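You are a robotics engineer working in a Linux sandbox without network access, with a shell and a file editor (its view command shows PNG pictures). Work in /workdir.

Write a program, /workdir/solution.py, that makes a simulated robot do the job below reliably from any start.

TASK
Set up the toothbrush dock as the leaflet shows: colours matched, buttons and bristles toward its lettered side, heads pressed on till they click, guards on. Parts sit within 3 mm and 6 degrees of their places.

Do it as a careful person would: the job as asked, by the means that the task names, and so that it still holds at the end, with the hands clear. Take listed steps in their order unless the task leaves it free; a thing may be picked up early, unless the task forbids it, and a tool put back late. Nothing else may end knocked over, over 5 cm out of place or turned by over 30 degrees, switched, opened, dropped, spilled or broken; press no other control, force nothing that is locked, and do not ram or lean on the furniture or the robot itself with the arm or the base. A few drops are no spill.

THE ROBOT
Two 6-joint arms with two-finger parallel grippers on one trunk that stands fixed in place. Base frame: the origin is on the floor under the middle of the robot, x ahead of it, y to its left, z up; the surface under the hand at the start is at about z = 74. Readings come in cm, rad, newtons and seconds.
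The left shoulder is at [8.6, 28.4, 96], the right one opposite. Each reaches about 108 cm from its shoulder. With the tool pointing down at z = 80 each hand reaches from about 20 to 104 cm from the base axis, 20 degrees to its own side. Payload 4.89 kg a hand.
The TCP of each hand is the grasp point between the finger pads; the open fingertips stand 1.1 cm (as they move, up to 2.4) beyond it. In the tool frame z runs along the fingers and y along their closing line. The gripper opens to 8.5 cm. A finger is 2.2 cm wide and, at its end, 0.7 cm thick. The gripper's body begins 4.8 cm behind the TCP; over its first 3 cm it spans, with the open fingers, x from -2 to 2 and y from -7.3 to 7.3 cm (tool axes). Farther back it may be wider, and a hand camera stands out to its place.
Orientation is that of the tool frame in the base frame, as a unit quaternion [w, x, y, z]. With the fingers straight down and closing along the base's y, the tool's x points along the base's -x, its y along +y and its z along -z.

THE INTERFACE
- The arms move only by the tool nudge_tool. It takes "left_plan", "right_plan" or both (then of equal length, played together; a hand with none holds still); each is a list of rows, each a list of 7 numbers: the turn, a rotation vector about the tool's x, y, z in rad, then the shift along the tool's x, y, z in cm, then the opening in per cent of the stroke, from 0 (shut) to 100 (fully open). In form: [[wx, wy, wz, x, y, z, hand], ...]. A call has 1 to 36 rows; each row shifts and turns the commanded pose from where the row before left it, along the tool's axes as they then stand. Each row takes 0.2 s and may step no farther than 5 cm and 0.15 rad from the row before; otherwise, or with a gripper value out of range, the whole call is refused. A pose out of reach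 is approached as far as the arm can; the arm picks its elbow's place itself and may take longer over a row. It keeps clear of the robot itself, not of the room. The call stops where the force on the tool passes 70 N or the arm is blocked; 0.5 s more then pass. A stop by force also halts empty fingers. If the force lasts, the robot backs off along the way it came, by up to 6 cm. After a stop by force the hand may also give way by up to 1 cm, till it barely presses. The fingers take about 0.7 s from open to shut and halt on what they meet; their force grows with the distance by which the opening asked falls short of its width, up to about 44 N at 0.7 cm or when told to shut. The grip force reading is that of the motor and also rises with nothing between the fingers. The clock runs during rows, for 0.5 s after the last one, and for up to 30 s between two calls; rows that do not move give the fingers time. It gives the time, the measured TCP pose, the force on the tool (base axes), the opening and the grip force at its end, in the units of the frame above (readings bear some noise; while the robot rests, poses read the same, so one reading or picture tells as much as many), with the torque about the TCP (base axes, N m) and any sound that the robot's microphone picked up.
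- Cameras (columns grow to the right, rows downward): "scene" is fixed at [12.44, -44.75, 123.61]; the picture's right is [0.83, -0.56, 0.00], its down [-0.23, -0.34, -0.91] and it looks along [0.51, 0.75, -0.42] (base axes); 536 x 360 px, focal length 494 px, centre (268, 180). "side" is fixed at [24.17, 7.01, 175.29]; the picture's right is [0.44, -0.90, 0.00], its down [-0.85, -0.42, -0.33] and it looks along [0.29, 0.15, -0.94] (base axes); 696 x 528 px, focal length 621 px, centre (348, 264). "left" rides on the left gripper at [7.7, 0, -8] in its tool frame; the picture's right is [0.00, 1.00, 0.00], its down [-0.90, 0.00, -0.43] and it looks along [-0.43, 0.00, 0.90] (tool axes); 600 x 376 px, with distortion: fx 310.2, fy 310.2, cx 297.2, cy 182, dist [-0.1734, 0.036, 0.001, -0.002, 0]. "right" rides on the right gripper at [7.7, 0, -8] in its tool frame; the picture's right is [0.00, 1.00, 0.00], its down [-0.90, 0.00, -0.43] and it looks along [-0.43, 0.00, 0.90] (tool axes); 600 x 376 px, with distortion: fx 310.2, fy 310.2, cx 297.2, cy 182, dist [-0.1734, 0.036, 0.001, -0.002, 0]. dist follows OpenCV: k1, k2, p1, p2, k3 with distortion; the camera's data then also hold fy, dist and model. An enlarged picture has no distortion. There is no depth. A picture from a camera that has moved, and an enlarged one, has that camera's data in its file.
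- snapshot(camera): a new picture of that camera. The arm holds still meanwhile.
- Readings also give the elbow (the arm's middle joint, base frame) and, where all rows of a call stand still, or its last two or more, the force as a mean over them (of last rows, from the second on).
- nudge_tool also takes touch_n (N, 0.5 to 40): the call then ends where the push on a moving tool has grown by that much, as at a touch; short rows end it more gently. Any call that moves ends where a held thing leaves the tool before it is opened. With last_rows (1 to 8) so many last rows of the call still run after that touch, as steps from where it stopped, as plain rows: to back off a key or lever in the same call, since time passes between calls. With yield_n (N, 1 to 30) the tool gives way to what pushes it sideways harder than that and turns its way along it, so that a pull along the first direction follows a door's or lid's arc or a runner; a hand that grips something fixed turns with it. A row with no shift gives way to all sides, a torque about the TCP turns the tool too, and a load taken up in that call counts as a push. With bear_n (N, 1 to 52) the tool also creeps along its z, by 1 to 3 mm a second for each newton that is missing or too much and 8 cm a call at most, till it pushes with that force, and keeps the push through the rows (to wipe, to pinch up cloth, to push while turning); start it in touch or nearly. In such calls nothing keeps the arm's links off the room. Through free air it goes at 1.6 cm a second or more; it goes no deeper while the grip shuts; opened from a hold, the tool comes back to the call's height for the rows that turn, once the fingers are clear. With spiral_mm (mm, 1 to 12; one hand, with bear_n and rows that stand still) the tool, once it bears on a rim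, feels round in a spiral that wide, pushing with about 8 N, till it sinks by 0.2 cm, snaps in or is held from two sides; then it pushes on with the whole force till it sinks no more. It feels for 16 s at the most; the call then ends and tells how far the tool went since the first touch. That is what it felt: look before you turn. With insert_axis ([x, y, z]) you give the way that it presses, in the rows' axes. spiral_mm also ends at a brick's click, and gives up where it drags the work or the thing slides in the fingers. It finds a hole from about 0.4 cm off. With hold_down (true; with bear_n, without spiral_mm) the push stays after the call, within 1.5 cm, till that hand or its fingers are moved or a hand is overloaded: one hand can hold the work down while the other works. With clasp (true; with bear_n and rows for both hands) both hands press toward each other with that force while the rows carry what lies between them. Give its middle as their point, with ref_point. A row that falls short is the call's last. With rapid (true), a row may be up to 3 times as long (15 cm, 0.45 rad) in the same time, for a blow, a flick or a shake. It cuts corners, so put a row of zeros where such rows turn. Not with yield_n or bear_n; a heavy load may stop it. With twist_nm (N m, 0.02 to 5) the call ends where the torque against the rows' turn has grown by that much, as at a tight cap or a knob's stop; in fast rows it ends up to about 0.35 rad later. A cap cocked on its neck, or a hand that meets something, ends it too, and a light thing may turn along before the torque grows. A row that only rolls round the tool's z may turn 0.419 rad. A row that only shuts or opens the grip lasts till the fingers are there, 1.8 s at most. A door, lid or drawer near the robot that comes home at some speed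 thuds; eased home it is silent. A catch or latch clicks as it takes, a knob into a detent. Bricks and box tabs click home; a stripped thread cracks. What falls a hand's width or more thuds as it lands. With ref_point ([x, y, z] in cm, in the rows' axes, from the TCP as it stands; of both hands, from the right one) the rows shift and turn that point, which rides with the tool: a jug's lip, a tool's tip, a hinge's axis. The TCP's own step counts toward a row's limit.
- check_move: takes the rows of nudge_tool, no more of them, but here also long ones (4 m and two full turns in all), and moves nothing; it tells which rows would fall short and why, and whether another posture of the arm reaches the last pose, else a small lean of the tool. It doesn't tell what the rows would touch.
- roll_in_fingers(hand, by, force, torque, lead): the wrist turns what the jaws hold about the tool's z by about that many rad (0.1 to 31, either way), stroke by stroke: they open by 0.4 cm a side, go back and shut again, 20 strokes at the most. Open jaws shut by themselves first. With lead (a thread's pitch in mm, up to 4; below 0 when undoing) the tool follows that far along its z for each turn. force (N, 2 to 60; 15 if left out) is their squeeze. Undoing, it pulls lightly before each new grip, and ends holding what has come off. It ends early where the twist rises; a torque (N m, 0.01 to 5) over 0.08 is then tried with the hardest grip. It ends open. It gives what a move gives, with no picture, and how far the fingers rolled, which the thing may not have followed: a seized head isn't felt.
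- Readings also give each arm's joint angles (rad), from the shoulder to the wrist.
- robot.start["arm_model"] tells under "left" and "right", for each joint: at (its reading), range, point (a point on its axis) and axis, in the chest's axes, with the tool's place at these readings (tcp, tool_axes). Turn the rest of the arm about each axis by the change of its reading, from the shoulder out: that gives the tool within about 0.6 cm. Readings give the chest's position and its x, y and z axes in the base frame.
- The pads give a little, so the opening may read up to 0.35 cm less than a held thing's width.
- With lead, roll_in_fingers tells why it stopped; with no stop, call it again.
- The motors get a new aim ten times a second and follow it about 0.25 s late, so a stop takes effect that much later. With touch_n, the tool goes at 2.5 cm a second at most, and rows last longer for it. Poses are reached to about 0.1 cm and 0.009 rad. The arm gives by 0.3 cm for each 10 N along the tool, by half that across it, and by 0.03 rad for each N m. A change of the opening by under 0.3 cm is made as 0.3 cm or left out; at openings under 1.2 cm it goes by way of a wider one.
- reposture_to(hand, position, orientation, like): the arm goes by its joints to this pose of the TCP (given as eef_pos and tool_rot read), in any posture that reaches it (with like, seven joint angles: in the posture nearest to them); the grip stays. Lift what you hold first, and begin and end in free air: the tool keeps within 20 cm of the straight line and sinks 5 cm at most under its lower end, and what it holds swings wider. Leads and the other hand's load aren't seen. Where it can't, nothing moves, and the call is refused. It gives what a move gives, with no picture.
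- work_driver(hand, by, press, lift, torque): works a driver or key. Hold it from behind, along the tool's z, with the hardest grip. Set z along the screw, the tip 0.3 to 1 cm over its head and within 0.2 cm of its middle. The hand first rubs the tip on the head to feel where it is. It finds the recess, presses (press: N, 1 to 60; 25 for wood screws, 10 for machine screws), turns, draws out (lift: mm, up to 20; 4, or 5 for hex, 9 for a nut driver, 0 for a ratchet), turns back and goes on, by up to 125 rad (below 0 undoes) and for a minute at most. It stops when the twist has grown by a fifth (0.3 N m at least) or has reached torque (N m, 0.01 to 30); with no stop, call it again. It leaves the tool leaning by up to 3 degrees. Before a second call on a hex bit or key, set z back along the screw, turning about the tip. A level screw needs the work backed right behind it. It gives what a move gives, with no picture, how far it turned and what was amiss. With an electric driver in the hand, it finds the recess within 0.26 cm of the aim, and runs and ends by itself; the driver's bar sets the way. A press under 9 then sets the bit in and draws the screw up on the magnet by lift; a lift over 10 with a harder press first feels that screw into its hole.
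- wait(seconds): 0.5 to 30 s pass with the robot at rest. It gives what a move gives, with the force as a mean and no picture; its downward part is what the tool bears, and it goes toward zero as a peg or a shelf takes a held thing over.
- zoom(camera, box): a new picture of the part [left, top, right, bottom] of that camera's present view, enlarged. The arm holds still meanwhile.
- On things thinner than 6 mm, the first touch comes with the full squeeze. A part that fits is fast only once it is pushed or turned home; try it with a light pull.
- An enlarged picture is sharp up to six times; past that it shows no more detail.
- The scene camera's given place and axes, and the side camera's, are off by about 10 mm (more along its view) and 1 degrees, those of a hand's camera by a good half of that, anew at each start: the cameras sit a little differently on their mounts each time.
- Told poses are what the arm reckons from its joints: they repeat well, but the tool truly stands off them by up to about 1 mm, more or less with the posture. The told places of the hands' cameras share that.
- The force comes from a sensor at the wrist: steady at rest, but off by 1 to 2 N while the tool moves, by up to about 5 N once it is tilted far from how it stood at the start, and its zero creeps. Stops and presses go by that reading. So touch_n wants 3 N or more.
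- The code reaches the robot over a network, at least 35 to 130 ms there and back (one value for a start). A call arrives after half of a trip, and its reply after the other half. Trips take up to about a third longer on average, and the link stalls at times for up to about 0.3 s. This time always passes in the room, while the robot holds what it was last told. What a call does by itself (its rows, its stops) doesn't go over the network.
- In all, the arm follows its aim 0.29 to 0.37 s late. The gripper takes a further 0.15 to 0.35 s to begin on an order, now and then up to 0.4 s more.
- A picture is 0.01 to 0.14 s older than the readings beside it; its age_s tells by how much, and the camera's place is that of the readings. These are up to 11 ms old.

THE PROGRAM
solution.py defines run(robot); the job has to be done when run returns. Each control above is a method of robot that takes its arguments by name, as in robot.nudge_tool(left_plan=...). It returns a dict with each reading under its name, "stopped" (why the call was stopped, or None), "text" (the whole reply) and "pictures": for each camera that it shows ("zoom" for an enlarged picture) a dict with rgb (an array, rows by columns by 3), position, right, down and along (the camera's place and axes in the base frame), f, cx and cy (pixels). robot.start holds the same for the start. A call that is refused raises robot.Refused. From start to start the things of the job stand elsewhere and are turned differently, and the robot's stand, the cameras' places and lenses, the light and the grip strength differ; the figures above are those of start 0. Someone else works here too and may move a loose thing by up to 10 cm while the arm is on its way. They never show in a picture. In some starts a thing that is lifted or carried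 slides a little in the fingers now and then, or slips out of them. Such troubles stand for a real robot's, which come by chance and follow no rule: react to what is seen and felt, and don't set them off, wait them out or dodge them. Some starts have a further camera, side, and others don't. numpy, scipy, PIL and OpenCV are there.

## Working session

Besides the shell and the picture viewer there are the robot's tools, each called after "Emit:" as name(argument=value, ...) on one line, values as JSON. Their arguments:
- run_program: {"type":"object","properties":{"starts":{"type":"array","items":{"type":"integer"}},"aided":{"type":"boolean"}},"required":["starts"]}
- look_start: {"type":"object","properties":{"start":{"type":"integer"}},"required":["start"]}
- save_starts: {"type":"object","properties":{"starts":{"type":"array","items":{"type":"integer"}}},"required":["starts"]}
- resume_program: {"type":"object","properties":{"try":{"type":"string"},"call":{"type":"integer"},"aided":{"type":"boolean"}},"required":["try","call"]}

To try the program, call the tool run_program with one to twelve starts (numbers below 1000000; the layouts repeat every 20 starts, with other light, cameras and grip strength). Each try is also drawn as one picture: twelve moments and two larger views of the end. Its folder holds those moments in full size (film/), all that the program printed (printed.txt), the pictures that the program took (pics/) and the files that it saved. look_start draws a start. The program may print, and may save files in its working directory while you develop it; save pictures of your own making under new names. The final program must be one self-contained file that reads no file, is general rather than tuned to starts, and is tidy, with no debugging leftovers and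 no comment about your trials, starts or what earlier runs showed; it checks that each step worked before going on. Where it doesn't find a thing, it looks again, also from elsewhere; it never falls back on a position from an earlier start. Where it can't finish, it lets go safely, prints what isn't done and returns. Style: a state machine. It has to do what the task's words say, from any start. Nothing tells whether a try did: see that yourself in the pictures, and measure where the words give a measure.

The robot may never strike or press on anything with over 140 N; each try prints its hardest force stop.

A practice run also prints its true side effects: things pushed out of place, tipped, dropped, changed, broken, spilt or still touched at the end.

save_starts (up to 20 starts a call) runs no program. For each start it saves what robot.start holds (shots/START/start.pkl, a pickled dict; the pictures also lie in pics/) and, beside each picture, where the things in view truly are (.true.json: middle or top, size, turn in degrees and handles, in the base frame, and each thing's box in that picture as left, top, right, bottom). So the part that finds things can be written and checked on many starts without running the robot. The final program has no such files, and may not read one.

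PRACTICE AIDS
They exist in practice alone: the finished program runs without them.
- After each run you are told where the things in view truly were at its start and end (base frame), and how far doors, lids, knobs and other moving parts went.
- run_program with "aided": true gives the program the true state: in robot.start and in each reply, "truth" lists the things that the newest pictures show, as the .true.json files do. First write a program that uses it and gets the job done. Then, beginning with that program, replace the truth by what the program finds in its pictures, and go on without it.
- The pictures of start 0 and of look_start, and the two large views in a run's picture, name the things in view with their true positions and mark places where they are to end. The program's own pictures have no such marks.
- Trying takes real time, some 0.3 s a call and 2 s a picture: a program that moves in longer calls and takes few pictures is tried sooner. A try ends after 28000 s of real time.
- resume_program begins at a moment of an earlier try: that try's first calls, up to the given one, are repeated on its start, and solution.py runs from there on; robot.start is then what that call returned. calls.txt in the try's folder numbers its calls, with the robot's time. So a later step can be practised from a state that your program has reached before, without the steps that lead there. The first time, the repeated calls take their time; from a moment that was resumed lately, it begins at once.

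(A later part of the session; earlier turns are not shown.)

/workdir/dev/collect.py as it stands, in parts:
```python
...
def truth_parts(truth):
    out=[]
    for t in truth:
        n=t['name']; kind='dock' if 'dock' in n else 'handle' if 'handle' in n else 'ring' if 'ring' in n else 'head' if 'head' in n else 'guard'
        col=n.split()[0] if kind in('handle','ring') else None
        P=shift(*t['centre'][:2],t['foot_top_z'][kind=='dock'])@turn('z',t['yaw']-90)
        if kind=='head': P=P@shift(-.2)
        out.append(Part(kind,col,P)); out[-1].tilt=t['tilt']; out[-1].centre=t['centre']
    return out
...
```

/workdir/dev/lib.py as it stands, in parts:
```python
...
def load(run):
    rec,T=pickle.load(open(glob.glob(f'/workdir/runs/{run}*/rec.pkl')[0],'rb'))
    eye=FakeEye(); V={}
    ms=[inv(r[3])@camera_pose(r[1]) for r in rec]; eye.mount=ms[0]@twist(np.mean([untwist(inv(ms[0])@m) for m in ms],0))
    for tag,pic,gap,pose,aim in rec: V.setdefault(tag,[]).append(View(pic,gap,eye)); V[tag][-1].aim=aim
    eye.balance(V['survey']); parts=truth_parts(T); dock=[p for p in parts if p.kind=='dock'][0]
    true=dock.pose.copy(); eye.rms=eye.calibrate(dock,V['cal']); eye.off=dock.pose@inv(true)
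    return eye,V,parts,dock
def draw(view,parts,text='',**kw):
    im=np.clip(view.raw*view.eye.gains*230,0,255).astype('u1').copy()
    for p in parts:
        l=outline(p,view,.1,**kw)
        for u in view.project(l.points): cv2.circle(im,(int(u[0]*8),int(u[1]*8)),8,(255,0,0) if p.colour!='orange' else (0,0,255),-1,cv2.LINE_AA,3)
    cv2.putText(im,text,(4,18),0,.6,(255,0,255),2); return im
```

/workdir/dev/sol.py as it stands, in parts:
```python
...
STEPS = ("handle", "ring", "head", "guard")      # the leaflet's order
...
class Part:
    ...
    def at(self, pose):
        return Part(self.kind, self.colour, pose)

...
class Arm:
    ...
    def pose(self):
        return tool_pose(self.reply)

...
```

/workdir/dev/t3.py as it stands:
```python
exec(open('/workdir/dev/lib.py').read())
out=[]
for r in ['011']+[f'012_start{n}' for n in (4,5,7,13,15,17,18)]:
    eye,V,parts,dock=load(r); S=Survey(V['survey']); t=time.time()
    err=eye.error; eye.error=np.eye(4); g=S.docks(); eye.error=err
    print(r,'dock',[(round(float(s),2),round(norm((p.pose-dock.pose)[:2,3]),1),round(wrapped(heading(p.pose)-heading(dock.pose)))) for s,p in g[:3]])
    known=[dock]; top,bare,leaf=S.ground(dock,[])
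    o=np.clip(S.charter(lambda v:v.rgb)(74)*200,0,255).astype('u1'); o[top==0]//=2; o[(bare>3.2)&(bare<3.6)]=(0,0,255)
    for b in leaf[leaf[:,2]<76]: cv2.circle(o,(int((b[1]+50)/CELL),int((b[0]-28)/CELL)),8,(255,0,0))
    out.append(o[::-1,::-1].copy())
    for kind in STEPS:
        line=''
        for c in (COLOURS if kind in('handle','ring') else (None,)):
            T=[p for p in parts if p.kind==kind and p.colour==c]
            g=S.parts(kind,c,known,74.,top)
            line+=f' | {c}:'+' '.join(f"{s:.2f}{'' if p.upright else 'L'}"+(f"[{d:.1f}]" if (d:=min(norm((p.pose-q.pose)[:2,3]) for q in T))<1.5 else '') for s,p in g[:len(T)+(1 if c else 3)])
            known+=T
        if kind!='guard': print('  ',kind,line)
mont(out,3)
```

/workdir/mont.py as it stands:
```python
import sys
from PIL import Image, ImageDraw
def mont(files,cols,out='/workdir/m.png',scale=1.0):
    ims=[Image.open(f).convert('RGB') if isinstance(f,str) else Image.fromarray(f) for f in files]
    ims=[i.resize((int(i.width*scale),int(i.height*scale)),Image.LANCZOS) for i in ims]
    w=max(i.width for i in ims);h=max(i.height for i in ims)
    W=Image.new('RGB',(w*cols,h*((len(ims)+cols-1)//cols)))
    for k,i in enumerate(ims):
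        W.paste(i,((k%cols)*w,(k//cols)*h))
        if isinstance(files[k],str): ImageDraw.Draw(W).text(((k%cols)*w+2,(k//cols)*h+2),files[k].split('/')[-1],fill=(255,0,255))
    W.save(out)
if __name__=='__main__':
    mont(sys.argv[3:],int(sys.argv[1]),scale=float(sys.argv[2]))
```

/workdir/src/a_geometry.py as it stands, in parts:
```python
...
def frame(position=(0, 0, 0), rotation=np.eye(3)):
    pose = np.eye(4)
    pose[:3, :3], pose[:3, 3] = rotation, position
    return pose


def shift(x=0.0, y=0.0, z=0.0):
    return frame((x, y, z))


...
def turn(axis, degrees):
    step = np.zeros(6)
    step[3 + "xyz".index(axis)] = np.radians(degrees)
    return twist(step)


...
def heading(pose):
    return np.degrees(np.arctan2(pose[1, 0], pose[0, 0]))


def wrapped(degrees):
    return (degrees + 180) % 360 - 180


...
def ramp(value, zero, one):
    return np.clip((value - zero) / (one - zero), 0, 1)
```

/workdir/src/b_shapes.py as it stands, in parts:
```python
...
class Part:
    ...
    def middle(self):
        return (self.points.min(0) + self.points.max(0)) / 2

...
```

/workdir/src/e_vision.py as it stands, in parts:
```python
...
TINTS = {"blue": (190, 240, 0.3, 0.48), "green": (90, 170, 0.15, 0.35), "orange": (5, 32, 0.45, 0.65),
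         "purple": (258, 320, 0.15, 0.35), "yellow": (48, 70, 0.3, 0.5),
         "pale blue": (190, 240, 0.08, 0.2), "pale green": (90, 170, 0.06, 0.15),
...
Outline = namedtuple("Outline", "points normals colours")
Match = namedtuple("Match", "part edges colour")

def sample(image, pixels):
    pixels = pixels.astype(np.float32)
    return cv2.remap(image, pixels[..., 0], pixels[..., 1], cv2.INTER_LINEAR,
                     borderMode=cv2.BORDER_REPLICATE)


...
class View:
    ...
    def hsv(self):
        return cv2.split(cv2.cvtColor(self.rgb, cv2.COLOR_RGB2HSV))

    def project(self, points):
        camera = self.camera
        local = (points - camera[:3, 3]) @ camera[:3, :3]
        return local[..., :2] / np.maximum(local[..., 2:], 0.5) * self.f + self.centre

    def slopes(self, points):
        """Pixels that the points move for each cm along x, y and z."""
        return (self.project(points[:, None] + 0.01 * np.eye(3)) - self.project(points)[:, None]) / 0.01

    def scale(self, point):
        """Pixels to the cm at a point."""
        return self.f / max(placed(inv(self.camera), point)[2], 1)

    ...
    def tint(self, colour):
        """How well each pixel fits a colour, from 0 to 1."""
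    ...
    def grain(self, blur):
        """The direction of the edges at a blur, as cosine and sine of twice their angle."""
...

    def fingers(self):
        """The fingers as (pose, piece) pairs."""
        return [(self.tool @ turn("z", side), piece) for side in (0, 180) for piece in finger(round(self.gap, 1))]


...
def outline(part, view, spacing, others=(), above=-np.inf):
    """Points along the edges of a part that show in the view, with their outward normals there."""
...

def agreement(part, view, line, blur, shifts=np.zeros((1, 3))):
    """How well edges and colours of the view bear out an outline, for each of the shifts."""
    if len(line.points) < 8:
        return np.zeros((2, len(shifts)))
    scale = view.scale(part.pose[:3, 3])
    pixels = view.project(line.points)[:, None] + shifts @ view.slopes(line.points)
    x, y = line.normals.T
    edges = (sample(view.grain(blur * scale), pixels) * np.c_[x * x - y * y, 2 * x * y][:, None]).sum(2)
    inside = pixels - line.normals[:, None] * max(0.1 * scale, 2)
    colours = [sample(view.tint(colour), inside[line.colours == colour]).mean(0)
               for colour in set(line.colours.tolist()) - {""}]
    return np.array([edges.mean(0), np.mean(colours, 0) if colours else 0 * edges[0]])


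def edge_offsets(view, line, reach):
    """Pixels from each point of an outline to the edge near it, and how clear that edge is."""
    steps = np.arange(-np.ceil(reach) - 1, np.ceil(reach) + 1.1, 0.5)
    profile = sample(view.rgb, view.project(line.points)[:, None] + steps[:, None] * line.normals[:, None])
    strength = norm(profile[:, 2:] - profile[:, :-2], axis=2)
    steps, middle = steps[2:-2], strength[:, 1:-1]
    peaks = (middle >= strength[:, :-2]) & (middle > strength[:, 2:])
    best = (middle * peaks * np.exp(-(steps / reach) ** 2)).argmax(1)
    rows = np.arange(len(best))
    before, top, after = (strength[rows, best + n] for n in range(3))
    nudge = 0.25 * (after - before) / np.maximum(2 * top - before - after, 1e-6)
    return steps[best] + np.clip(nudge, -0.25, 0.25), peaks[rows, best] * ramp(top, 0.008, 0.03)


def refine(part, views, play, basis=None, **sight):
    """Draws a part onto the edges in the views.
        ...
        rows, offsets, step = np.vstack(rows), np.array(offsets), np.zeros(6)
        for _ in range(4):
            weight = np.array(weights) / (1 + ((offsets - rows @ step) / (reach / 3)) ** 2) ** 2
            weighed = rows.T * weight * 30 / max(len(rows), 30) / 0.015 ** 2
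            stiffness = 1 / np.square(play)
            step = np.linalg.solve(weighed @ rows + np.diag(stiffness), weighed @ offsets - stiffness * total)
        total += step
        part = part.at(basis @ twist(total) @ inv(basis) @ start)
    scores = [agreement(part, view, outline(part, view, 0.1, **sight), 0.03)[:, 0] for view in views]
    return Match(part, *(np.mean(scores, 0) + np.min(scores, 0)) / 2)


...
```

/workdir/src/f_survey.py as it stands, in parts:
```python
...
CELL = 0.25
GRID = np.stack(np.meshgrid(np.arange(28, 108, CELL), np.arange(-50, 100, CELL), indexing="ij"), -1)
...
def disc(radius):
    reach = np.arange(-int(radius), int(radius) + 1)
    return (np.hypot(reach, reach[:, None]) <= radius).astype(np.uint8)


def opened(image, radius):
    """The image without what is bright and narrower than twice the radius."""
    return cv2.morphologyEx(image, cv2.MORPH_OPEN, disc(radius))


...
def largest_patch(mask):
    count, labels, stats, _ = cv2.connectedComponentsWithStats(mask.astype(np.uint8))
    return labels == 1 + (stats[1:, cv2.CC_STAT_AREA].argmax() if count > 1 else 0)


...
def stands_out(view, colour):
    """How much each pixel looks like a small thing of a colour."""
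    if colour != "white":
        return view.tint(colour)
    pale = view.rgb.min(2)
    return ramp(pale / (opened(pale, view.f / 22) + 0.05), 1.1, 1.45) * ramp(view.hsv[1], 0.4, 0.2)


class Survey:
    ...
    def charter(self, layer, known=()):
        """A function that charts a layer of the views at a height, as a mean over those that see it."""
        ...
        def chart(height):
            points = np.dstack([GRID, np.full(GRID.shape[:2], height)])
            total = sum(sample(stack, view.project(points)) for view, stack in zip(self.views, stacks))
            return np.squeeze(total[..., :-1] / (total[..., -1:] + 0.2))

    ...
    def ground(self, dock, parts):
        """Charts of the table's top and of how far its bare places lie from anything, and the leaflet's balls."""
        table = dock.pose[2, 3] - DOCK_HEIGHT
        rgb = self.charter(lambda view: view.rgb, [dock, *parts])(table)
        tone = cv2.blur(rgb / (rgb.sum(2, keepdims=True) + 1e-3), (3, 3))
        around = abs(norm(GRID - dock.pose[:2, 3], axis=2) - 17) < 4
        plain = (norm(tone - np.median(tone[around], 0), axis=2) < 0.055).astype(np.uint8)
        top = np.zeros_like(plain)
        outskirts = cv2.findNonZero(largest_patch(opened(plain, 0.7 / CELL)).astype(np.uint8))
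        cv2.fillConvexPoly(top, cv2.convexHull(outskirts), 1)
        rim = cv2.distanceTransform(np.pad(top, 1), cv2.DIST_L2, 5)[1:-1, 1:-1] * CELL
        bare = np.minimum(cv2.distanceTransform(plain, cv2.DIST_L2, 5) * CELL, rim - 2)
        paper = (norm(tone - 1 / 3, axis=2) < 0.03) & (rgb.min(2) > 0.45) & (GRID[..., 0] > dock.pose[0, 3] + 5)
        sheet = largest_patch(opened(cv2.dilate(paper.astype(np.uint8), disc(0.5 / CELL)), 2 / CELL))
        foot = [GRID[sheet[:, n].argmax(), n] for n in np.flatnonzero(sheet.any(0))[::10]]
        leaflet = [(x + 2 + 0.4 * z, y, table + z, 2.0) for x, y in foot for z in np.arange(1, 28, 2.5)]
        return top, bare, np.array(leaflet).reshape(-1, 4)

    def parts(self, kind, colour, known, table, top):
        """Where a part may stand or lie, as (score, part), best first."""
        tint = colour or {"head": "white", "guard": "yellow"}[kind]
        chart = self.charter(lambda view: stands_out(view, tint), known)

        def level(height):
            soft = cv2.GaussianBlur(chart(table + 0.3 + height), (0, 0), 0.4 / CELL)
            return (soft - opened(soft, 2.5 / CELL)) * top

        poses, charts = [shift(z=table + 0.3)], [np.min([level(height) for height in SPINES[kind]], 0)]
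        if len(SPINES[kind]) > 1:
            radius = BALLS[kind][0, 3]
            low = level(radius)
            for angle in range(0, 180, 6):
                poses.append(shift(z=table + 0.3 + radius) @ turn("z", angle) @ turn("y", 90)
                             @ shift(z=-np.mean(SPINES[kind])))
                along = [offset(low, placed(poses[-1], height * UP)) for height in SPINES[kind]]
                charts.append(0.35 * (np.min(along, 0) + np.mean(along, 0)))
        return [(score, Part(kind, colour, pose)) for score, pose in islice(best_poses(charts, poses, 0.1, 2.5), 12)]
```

View /workdir/m.png

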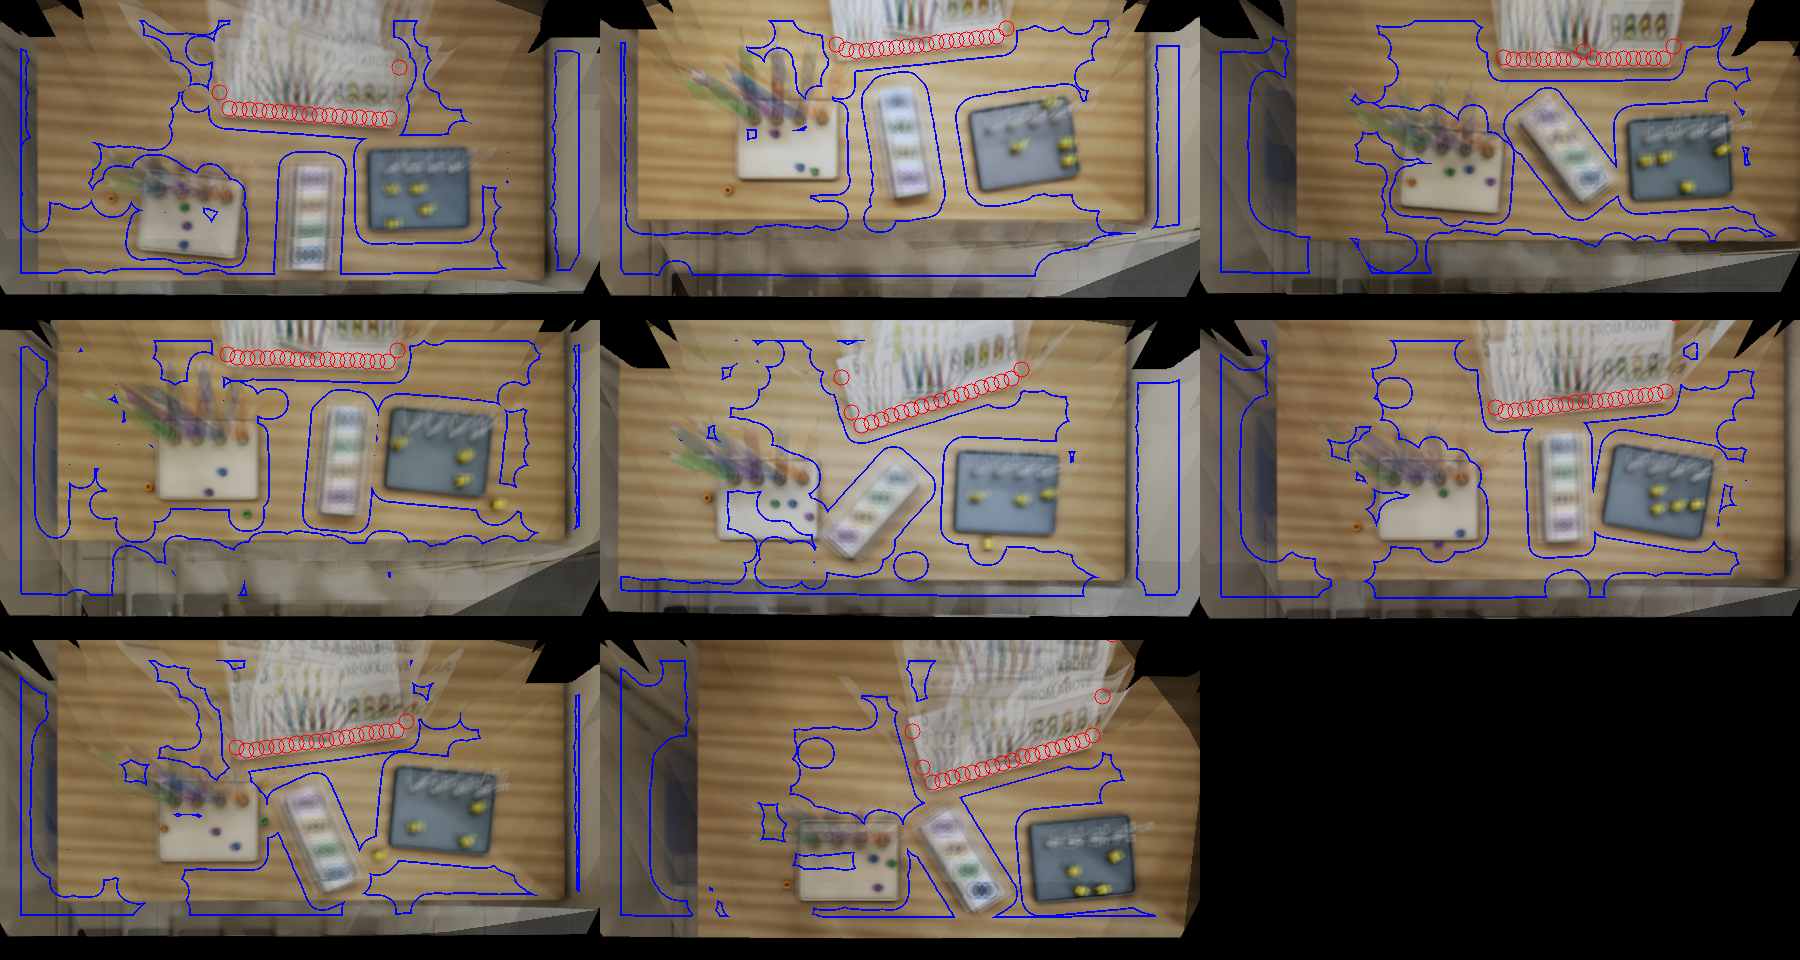

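```bash
cd /workdir; python3 - <<'EOF'
s=open('src/f_survey.py').read()
a=s.index('        rgb = self.charter(lambda view: view.rgb, [dock'); b=s.index('    def parts(')
s=s[:a]+'''        wood = self.charter(lambda view: view.tint("wood"), [dock, *parts])(table)
        plain = opened((wood > 0.6).astype(np.uint8), 0.7 / CELL)
        top = np.zeros_like(plain)
        cv2.fillConvexPoly(top, cv2.convexHull(cv2.findNonZero(opened(plain, 2.5 / CELL))), 1)
        rim = cv2.distanceTransform(np.pad(top, 1), cv2.DIST_L2, 5)[1:-1, 1:-1] * CELL
        bare = np.minimum(cv2.distanceTransform(plain, cv2.DIST_L2, 5) * CELL, rim - 2)
        paper = self.charter(lambda view: ramp(view.hsv[1], 0.14, 0.08) * ramp(view.hsv[2], 0.4, 0.55), [dock])(table)
        paper = ((paper > 0.5) & (GRID[..., 0] > dock.pose[0, 3] + 5)).astype(np.uint8)
        sheet = largest_patch(opened(cv2.dilate(paper, disc(0.5 / CELL)) * top, 2 / CELL))
        foot = [GRID[sheet[:, n].argmax(), n] for n in np.flatnonzero(sheet.any(0))[::10]]
        leaflet = [(x + 2 + 0.4 * z, y, table + z, 2.0) for x, y in foot for z in np.arange(1, 28, 2.5)]
        top[np.maximum.accumulate(sheet)] = 0
        return top, bare, np.array(leaflet).reshape(-1, 4)

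'''+s[b:]
s=s.replace("(total[..., -1:] + 0.2)","(total[..., -1:] + 0.6)")
open('src/f_survey.py','w').write(s)
s=open('src/e_vision.py').read()
s=s.replace('''"yellow": (48, 70, 0.3, 0.5),''','''"yellow": (48, 70, 0.3, 0.5), "wood": (22, 46, 0.22, 0.32),''')
open('src/e_vision.py','w').write(s)
s=open('dev/t3.py').read()
s=s.replace("            known+=T","            known+=T\n            if kind=='head' or (kind,c)==('ring','blue'):\n                for s_,p in g[:7 if kind=='head' else 2]: cv2.circle(out[-1],(599-int((p.middle[1]+50)/CELL),319-int((p.middle[0]-28)/CELL)),int(s_*10),(255,0,255) if kind=='head' else (0,255,255))").replace("if kind!='guard'","if kind=='head'")
open('dev/t3.py','w').write(s)
EOF
python3 dev/t3.py | sed 's/np.float64//g' | grep head
```

```text
   head  | None:0.65 0.61 0.59 0.58[0.3] 0.56[0.1] 0.53[0.7]
   head  | None:0.73 0.72 0.65 0.47[1.0] 0.43L 0.42L
   head  | None:0.64 0.61 0.56 0.55 0.53[0.5] 0.50L
   head  | None:0.61 0.56[0.1] 0.52[0.3] 0.51[0.3] 0.49 0.46L
   head  | None:0.76 0.75 0.75 0.50L 0.49 0.46L
   head  | None:0.69 0.65 0.64 0.64 0.55[0.6] 0.48[1.0]
   head  | None:0.64 0.61 0.60 0.59 0.49[0.8] 0.47L
   head  | None:0.69[0.3] 0.68 0.67[0.4] 0.66 0.65[0.2] 0.64
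```

View /workdir/m.png

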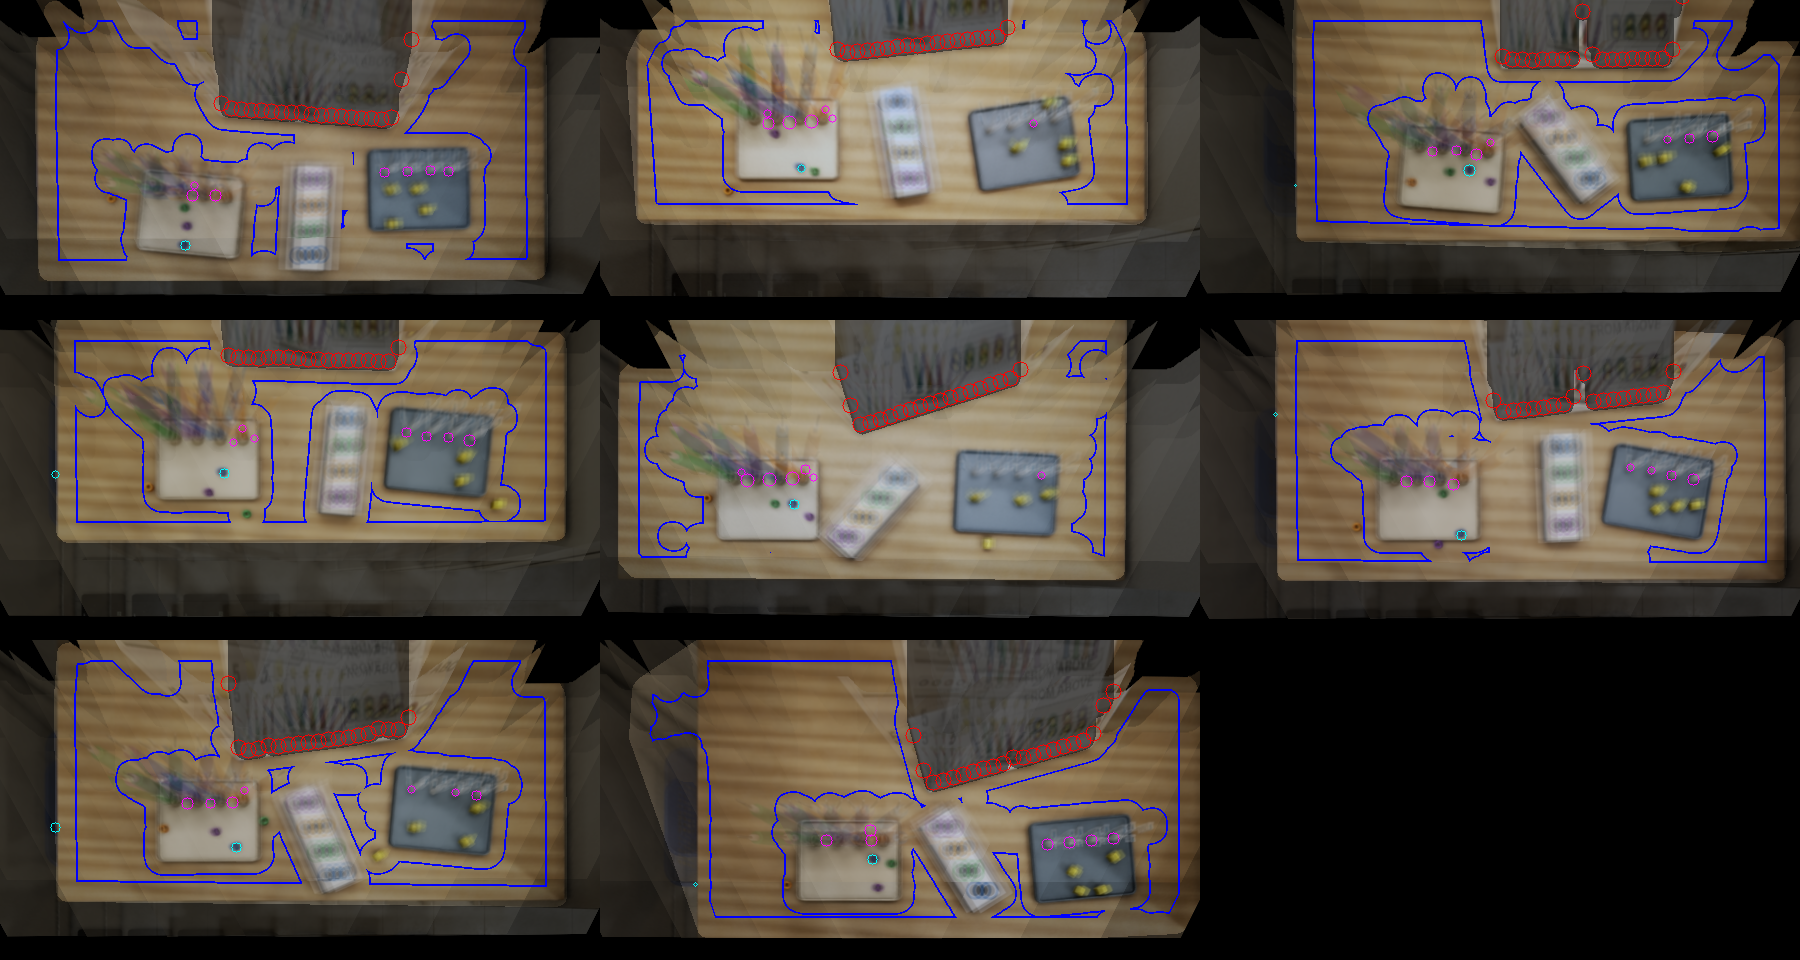

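```bash
cd /workdir; python3 - <<'EOF'
s=open('src/f_survey.py').read()
a=s.index('        wood = self.charter('); b=s.index('        paper = self.charter(')
s=s[:a]+'''        wood = self.charter(lambda view: view.tint("wood"))(table) > 0.6
        top = np.zeros(wood.shape, np.uint8)
        cv2.fillConvexPoly(top, cv2.convexHull(cv2.findNonZero(opened(wood.astype(np.uint8), 2.5 / CELL))), 1)
        plain = self.charter(lambda view: view.clutter(dock.pose[:3, 3]), [dock, *parts])(table + 0.6) < 0.3
        inland = cv2.erode(top, disc(2 / CELL), borderValue=0)
        bare = cv2.distanceTransform(plain * inland, cv2.DIST_L2, 5) * CELL
'''+s[b:]
s=s.replace('''        top[np.maximum.accumulate(sheet)] = 0
        return top, bare,''','''        top[np.maximum.accumulate(sheet)] = 0
        return top, bare * top,''')
s=s.replace('''        def level(height):
            soft = cv2.GaussianBlur(chart(table + 0.3 + height), (0, 0), 0.4 / CELL)
            return (soft - opened(soft, 2.5 / CELL)) * top
''','''        free = cv2.erode(top, disc(1 / CELL))
        for part in known:
            if part.kind == "handle" and kind != "ring":
                free[norm(GRID - part.middle[:2], axis=2) < 4] = 0

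        def level(height):
            soft = cv2.GaussianBlur(chart(table + 0.3 + height), (0, 0), 0.4 / CELL)
            return (soft - opened(soft, 2.5 / CELL)) * free
''')
s=s.replace("1.1, 1.45)","1.08, 1.35)")
s=s.replace("cv2.dilate(paper, disc(0.5 / CELL))","cv2.morphologyEx(paper, cv2.MORPH_CLOSE, disc(2 / CELL))")
open('src/f_survey.py','w').write(s)
s=open('src/e_vision.py').read()
s=s.replace('''    def fingers(self):''','''    def clutter(self, point):
        """How much each pixel lies on a sharp edge, for things as far off as the point."""
        blur = max(0.06 * self.scale(point), 0.7)
        fine, coarse = (cv2.GaussianBlur(self.rgb, (0, 0), size * blur) for size in (1, 2.5))
        sharp = norm(fine - coarse, axis=2) / (norm(coarse, axis=2) + 0.2)
        return ramp(cv2.dilate(sharp, disc(2 * blur)), 0.015, 0.04)

    def fingers(self):''')
open('src/e_vision.py','w').write(s)
EOF
python3 dev/t3.py | sed 's/np.float64//g' | grep head; cp m.png m1.png
cat > dev/t4.py <<'EOF'
exec(open('/workdir/dev/lib.py').read())
out=[]
for r,ks in (('011',(2,8,3)),('012_start4',(5,3)),('012_start13',(3,)),('012_start15',(11,)),('012_start17',(5,8,3))):
    eye,V,parts,dock=load(r)
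    for k in ks:
        p=parts[k].at(eye.off@parts[k].pose); g=np.arange(-4,4,.04); P=np.dstack(np.meshgrid(g,g,[.6],indexing='ij')).reshape(200,200,3)+np.r_[p.middle[:2],p.floor]
        c=np.min([sample(v.clutter(p.middle),v.project(P)) for v in V[k]],0)
        o=np.mean([sample(v.rgb,v.project(P)) for v in V[k]],0)
        out+=[np.clip(o*230,0,255).astype('u1'),np.dstack([c*255]*3).astype('u1')]
mont(out,10,scale=.9)
EOF
python3 dev/t4.py; python3 mont.py 1 0.8 m1.png m.png
```

```text
   head  | None:0.61 0.60[0.3] 0.59[0.1] 0.55[0.1] 0.48 0.39
   head  | None:0.45[1.0] 0.43 0.42[0.9] 0.39L 0.36[0.8] 0.28
   head  | None:0.61 0.54[0.5] 0.52[0.3] 0.51[0.2] 0.42 0.33L
   head  | None:0.62 0.59[0.1] 0.58[0.1] 0.56[0.3] 0.29L 0.29
   head  | None:0.51 0.42[0.5] 0.41[0.8] 0.39[0.6] 0.38L 0.32L
   head  | None:0.67 0.58[0.3] 0.52[0.8] 0.48[0.4] 0.30L 0.27L
   head  | None:0.59 0.51[0.3] 0.47[0.4] 0.41[0.9] 0.29L 0.28L
   head  | None:0.71[0.3] 0.68 0.68[0.4] 0.68[0.2] 0.58 0.54
```

View /workdir/m.png

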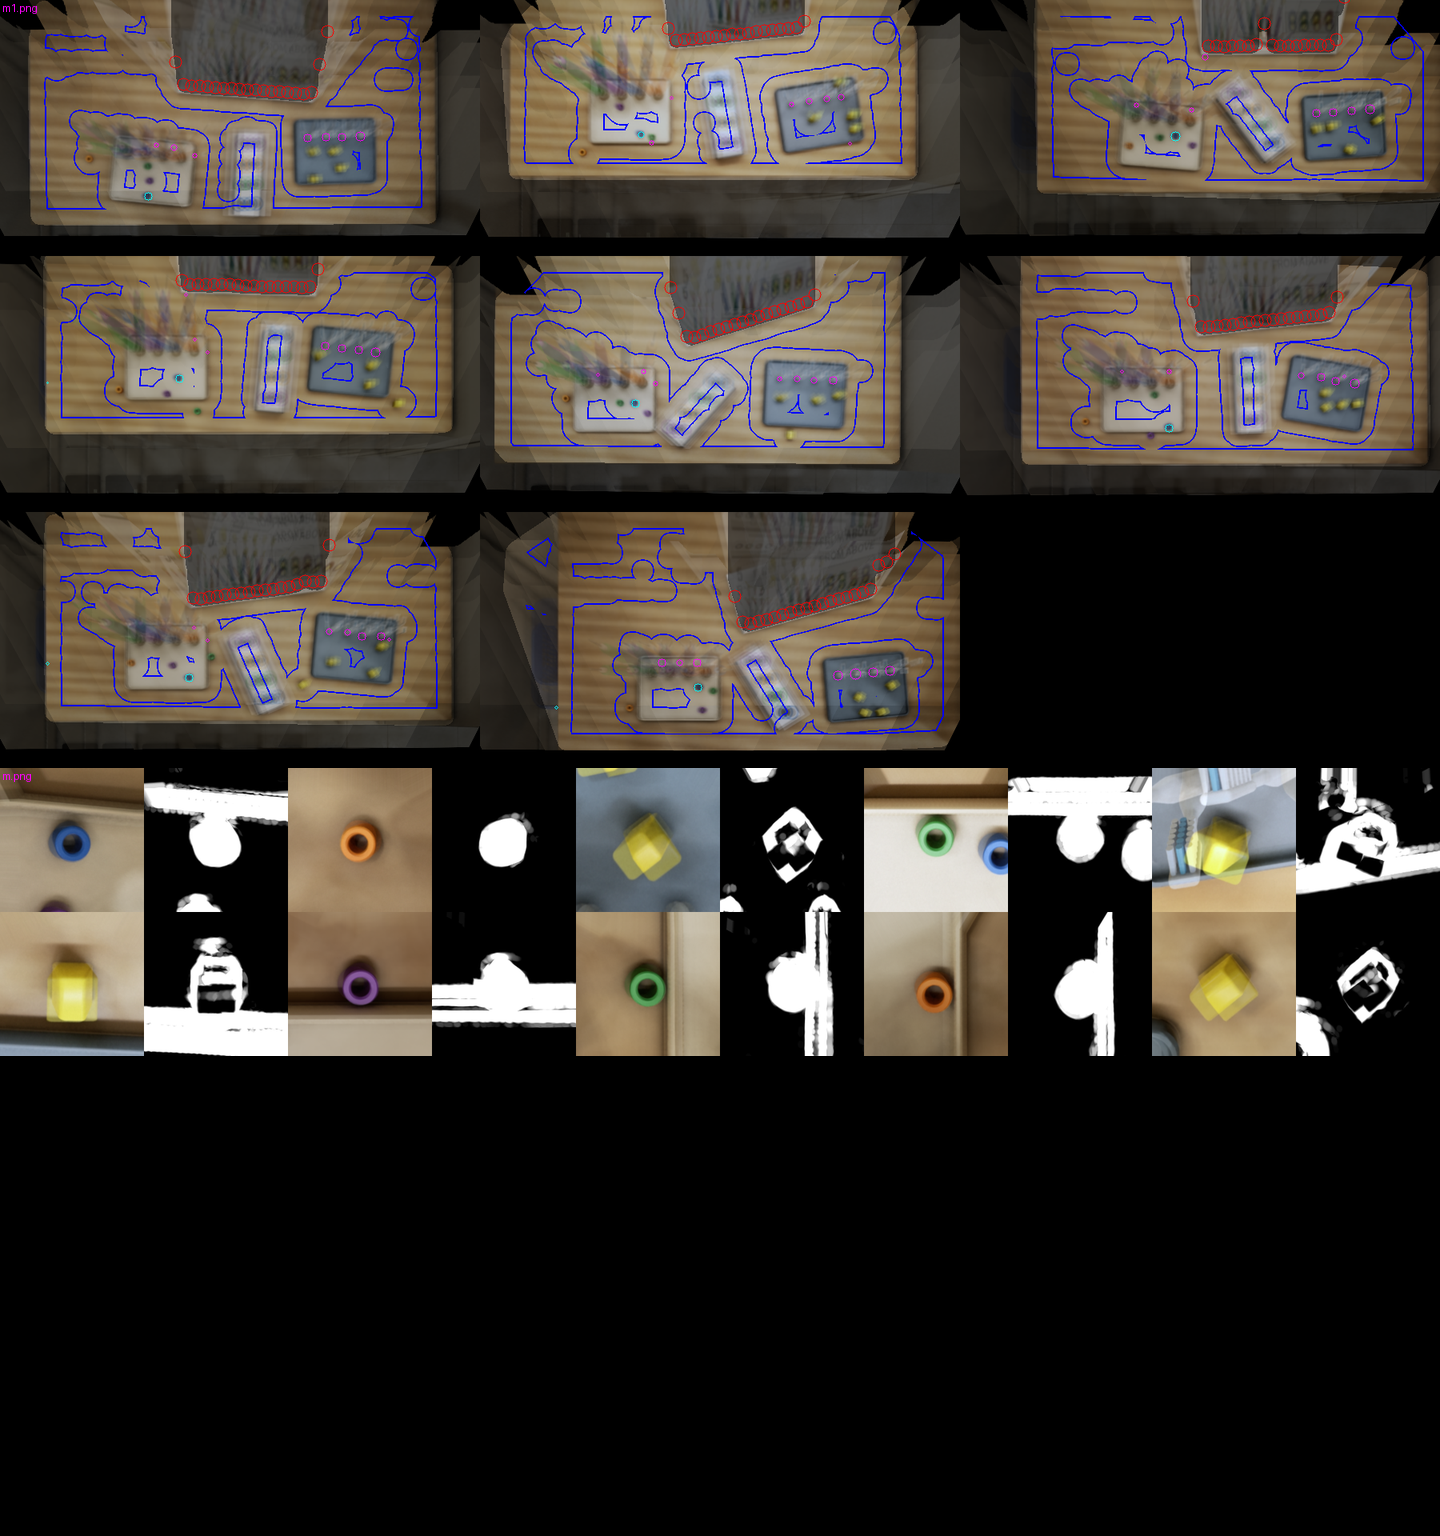

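```bash
cd /workdir; python3 - <<'EOF'
s=open('src/e_vision.py').read()
a=s.index('def agreement('); b=s.index('def edge_offsets')
s=s[:a]+'''def agreement(part, view, line, blur, shifts=np.zeros((1, 3))):
    """How well the view bears out an outline, for each of the shifts: evidence, edges and colour."""
    if len(line.points) < 8:
        return np.zeros((3, len(shifts)))
    scale = view.scale(part.pose[:3, 3])
    pixels = view.project(line.points)[:, None] + shifts @ view.slopes(line.points)
    x, y = line.normals.T
    edges = (sample(view.grain(blur * scale), pixels) * np.c_[x * x - y * y, 2 * x * y][:, None]).sum(2)
    inside = pixels - line.normals[:, None] * max(0.1 * scale, 2)
    colours = np.vstack([sample(view.tint(colour), inside[line.colours == colour])
                         for colour in set(line.colours.tolist()) - {""}] or [0 * edges])
    return np.array([(edges - 0.3).sum(0) + 0.5 * (colours - 0.5).sum(0), edges.mean(0), colours.mean(0)])


'''+s[b:]
a=s.index('    scores = [agreement(part, view, outline(part, view, 0.1'); 
s=s[:a]+'''    scores = np.array([agreement(part, view, outline(part, view, 0.1, **sight), 0.03)[:, 0] for view in views])
    return Match(part, scores[:, 0].sum(), *(scores.mean(0) + scores.min(0))[1:] / 2)


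def locate(guesses, views, reach, heights, play, keep=4, **options):
    """The best match for any of the guesses, moved by up to the reach and to any of the heights."""
    step = max(reach / 10, 0.08)
    across = np.arange(-round(reach / step), round(reach / step) + 1) * step
    shifts = np.array(list(product(across, across, heights)))
    sight = {key: value for key, value in options.items() if key != "basis"}
    found = []
    for guess in guesses:
        score = sum(agreement(guess, view, outline(guess, view, 0.2, **sight), 0.7 * step, shifts)[0]
                    for view in views)
        found.append((score.max(), guess.at(frame(shifts[score.argmax()]) @ guess.pose)))
    found.sort(key=lambda entry: -entry[0])
    return max((refine(part, views, play, **options) for _, part in found[:keep]), key=evidence)


def evidence(match):
    return match.evidence


def rest_poses(guess):
    """The ways in which a part may rest about the guess, as groups of (guesses, play)."""
    def resting(attitude, turns):
        parts = [guess.at(turn("z", angle) @ attitude) for angle in turns]
        return [part.at(frame([*(guess.middle - part.middle)[:2], guess.floor - part.floor]) @ part.pose)
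                for part in parts]

    if guess.kind == "ring":
        return [(resting(np.eye(4), [0]), LEVEL * (1, 1, 1, 300, 300, 1e-3))]
    if guess.kind == "guard":
        return [(resting(attitude, range(0, span, 15)), LEVEL) for attitude, span in
                ((np.eye(4), 180), (turn("x", 180), 180), (turn("x", 90), 360), (turn("y", 90), 360))]
    if guess.upright:
        return [([guess.at(guess.pose @ turn("z", angle)) for angle in range(0, 360, 15)], LEVEL)]
    return [([part for roll in range(0, 360, 30) for part in
              resting(frame(rotation=guess.pose[:3, :3]) @ turn("z", roll), (end - 6, end, end + 6))], LOOSE)
            for end in (0, 180)]


def recognise(guess, views, reach, heights):
    """The best match for a part that rests about the guess, in whatever way."""
    above = guess.floor + 2.5 if guess.kind == "handle" and guess.upright else -np.inf
    return max((locate(group, views, reach, heights, play, above=above) for group, play in rest_poses(guess)),
               key=evidence)


LEVEL = np.array([1, 1, 1, 1e-4, 1e-4, 0.3])
LOOSE = np.array([1, 1, 1, 0.2, 0.2, 0.2])


'''
s=s.replace('"part edges colour"','"part evidence edges colour"')
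open('src/e_vision.py','w').write(s)
EOF
cat > dev/t1.py <<'EOF'
exec(open('/workdir/dev/lib.py').read())
R={k:[] for k in STEPS}; out=[]; rng=np.random.default_rng(0)
for r in ['011']+[f'012_start{n}' for n in (4,7,13,15,17,18)]:
  eye,V,parts,dock=load(r)
  for k,p in enumerate(parts):
    if k not in V: continue
    t=time.time(); g=p.at(eye.off@p.pose); guess=g.at(shift(*(g.pose[:2,3]+rng.uniform(-.7,.7,2)),74.3))
    m=recognise(guess,V[k],1.3,(-.3,.3)); d=(m.part.pose-g.pose)[:3,3]; dy=wrapped(heading(m.part.pose)-heading(g.pose))
    if p.kind=='guard':
        dy=wrapped(2*dy)/2; ev=[round(locate(gr,V[k],1.3,(-.3,.3),pl).evidence) for gr,pl in rest_poses(guess)]
        if p.tilt or ev[0]-max(ev[1:])<6: print(r,k,p.tilt,ev)
    if p.kind=='ring': dy=0
    if p.tilt: out+=[draw(v,[m.part]) for v in V[k]]; continue
    R[p.kind].append([*d,dy,m.edges,m.colour,time.time()-t])
    if norm(d)>.3 or abs(dy)>4: print('BAD',r,k,p,d,dy,m[1:]); out+=[draw(v,[m.part],f'{r} {k}') for v in V[k]]
for k,v in R.items(): v=np.array(v); print(k,'mean',v.mean(0).round(2),'sd',v.std(0).round(2),'min',v.min(0).round(2),'max',v.max(0).round(2))
mont(out[:12],4,scale=.7)
EOF
python3 dev/t1.py
```

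```text
011 3 0 [144, 143, 57, 74]
011 12 0 [142, 141, 27, 95]
012_start4 3 0 [124, 133, 45, 64]
BAD 012_start4 3 guard [0.102 0.048 2.2  ] 0.05491348648610028 (np.float64(133.46839580144317), np.float64(0.6534338031463947), np.float64(0.8022170066833496))
012_start4 6 0 [129, 141, 45, 85]
BAD 012_start4 6 guard [0.044 0.003 2.202] -0.4084768529681355 (np.float64(140.53581947990898), np.float64(0.655825362206004), np.float64(0.8050418198108673))
012_start4 9 0 [125, 138, 49, 48]
BAD 012_start4 9 guard [ 0.086 -0.047  2.107] 0.5873747248872689 (np.float64(138.40586574215325), np.float64(0.6685162541277105), np.float64(0.7449082285165787))
012_start4 12 0 [145, 146, 75, 100]
BAD 012_start4 12 guard [0.17  0.003 2.186] 0.7004898942877844 (np.float64(145.66944493889525), np.float64(0.6493838625965294), np.float64(0.9558121263980865))
012_start7 3 0 [141, 143, 38, 104]
BAD 012_start7 3 guard [-0.176 -0.015  2.229] 0.0387298280622872 (np.float64(142.68607641780494), np.float64(0.6502582692315542), np.float64(0.9216006845235825))
BAD 012_start7 4 green handle [ 0.382 -0.038  0.001] -0.12687401168099655 (np.float64(258.000329950245), np.float64(0.7794127768459993), np.float64(0.9051390588283539))
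012_start7 6 0 [142, 142, 91, 71]
BAD 012_start7 8 orange ring [ 0.435  0.042 -0.003] 0 (np.float64(127.12218305087058), np.float64(0.786955585320689), np.float64(1.0))
BAD 012_start7 10 purple handle [ 0.309 -0.046  0.01 ] -0.621888798516693 (np.float64(253.37122204885267), np.float64(0.8041336476852419), np.float64(0.8291566371917725))
BAD 012_start7 12 guard [-0.453  0.146  0.063] -0.3039300502833555 (np.float64(111.44381714018505), np.float64(0.8479827352320515), np.float64(0.5817702263593674))
BAD 012_start7 15 head [-0.309 -0.067  0.01 ] 0.48518192010118355 (np.float64(280.5441516811849), np.float64(0.6920351032597993), np.float64(0.9907737970352173))
012_start13 3 90 [70, 27, 135, 54]
012_start13 6 0 [127, 146, 51, 60]
BAD 012_start13 6 guard [0.132 0.004 2.151] -0.3199378237906103 (np.float64(146.4610852907219), np.float64(0.7019155099858436), np.float64(0.774279847741127))
012_start13 9 0 [121, 141, 38, 66]
BAD 012_start13 9 guard [0.287 0.06  2.108] 0.005412275750018125 (np.float64(140.6506169681967), np.float64(0.6792947091980639), np.float64(0.8055056035518646))
012_start13 12 0 [130, 143, 36, 71]
BAD 012_start13 12 guard [0.167 0.025 2.195] -0.6104145343857681 (np.float64(143.07683796868736), np.float64(0.6749663257776604), np.float64(0.780673086643219))
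012_start15 3 0 [119, 117, 34, 52]
012_start15 6 0 [131, 134, 25, 80]
BAD 012_start15 6 guard [-0.129 -0.036  2.13 ] 0.2776016514245043 (np.float64(134.32194721674563), np.float64(0.6556424921170715), np.float64(0.8014142513275146))
BAD 012_start15 8 orange ring [ 0.291  0.034 -0.091] 0 (np.float64(132.20082718850063), np.float64(0.8074720929474328), np.float64(1.0))
012_start15 9 0 [134, 142, 54, 71]
BAD 012_start15 9 guard [-0.158 -0.1    2.163] -0.1256077157429445 (np.float64(142.07227326638792), np.float64(0.6606956279122642), np.float64(0.8189046531915665))
012_start15 12 0 [120, 123, 26, 46]
BAD 012_start15 12 guard [-0.204 -0.051  2.145] -0.544087720152163 (np.float64(123.36680087633036), np.float64(0.631185052987107), np.float64(0.7896075397729874))
BAD 012_start17 1 blue handle [ 0.327 -0.085  0.017] 0.083312285761167 (np.float64(260.2027999674999), np.float64(0.8111048204397522), np.float64(0.8580982089042664))
012_start17 3 90 [57, 31, 64, 139]
BAD 012_start17 4 green handle [ 0.541 -0.104 -0.031] -0.5845542332670277 (np.float64(260.3662907853141), np.float64(0.7870311929524891), np.float64(0.927179753780365))
012_start17 6 0 [133, 134, 52, 74]
BAD 012_start17 6 guard [-0.555 -0.065  2.185] -1.0951052392480847 (np.float64(134.11754222946882), np.float64(0.6149049566112574), np.float64(0.8717984706163406))
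BAD 012_start17 8 orange ring [ 0.544 -0.109 -0.026] 0 (np.float64(137.31508104517422), np.float64(0.830892594960092), np.float64(0.9756708443164825))
BAD 012_start17 9 guard [-0.469  0.02   0.03 ] -0.5519399122077857 (np.float64(125.52255650743116), np.float64(0.8426290677315158), np.float64(0.7733878642320633))
BAD 012_start17 10 purple handle [ 0.441 -0.107 -0.009] -0.5504610928865361 (np.float64(242.78515595943267), np.float64(0.7595644034952836), np.float64(0.82544806599617))
BAD 012_start17 11 purple ring [ 0.369 -0.103 -0.033] 0 (np.float64(134.76798956819582), np.float64(0.889465443524337), np.float64(0.7467559278011322))
012_start17 12 0 [125, 132, 32, 49]
BAD 012_start17 12 guard [-0.309 -0.016  2.245] -0.9659912249125568 (np.float64(131.81128209490655), np.float64(0.6281423996386922), np.float64(0.8163655698299408))
BAD 012_start17 13 head [-0.318 -0.166 -0.003] 0.6636183837357805 (np.float64(310.80878238953494), np.float64(0.7673834915322824), np.float64(0.9359481185674667))
BAD 012_start17 14 head [-0.396 -0.223 -0.005] -0.386918384962911 (np.float64(282.0608655528665), np.float64(0.6970943130608831), np.float64(0.9910068511962891))
BAD 012_start17 15 head [-0.49  -0.198 -0.031] 0.46679347191613374 (np.float64(270.65114830566927), np.float64(0.6831924481268432), np.float64(0.9761795550584793))
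012_start18 3 0 [134, 136, 32, 86]
BAD 012_start18 3 guard [ 0.094 -0.028  2.136] -0.12006500053803393 (np.float64(135.76741589012988), np.float64(0.6325977050912206), np.float64(0.8502878397703171))
012_start18 6 0 [141, 144, 25, 92]
BAD 012_start18 6 guard [0.154 0.068 2.199] -0.02709461806011859 (np.float64(143.72260283717415), np.float64(0.641857995134006), np.float64(0.9457009583711624))
012_start18 9 0 [122, 119, 39, 53]
012_start18 12 0 [132, 132, 37, 89]
BAD 012_start18 12 guard [0.161 0.001 2.157] 0.3014152298620161 (np.float64(132.4062278856354), np.float64(0.64574857571771), np.float64(0.8623401373624802))
handle mean [ 0.1  -0.03 -0.01  0.6   0.79  0.81  0.43] sd [0.2  0.04 0.02 0.6  0.02 0.09 0.04] min [-0.18 -0.11 -0.04 -0.62  0.74  0.59  0.38] max [0.54 0.06 0.03 1.8  0.83 0.98 0.54]
ring mean [ 0.09 -0.02 -0.03  0.    0.85  0.81  0.14] sd [0.2  0.05 0.03 0.   0.04 0.14 0.02] min [-0.2  -0.11 -0.09  0.    0.78  0.49  0.11] max [0.54 0.12 0.02 0.   0.92 1.   0.2 ]
head mean [-0.06 -0.04 -0.    0.21  0.68  0.97  0.53] sd [0.21 0.08 0.02 0.49 0.05 0.02 0.04] min [-0.49 -0.22 -0.05 -1.13  0.56  0.92  0.45] max [0.28 0.07 0.02 1.08 0.77 1.   0.62]
guard mean [-0.07  0.    1.35 -0.14  0.73  0.82  1.92] sd [0.22 0.05 1.04 0.45 0.1  0.08 0.12] min [-0.55 -0.1  -0.01 -1.1   0.61  0.58  1.72] max [0.29 0.15 2.25 0.7  0.87 0.96 2.25]
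```

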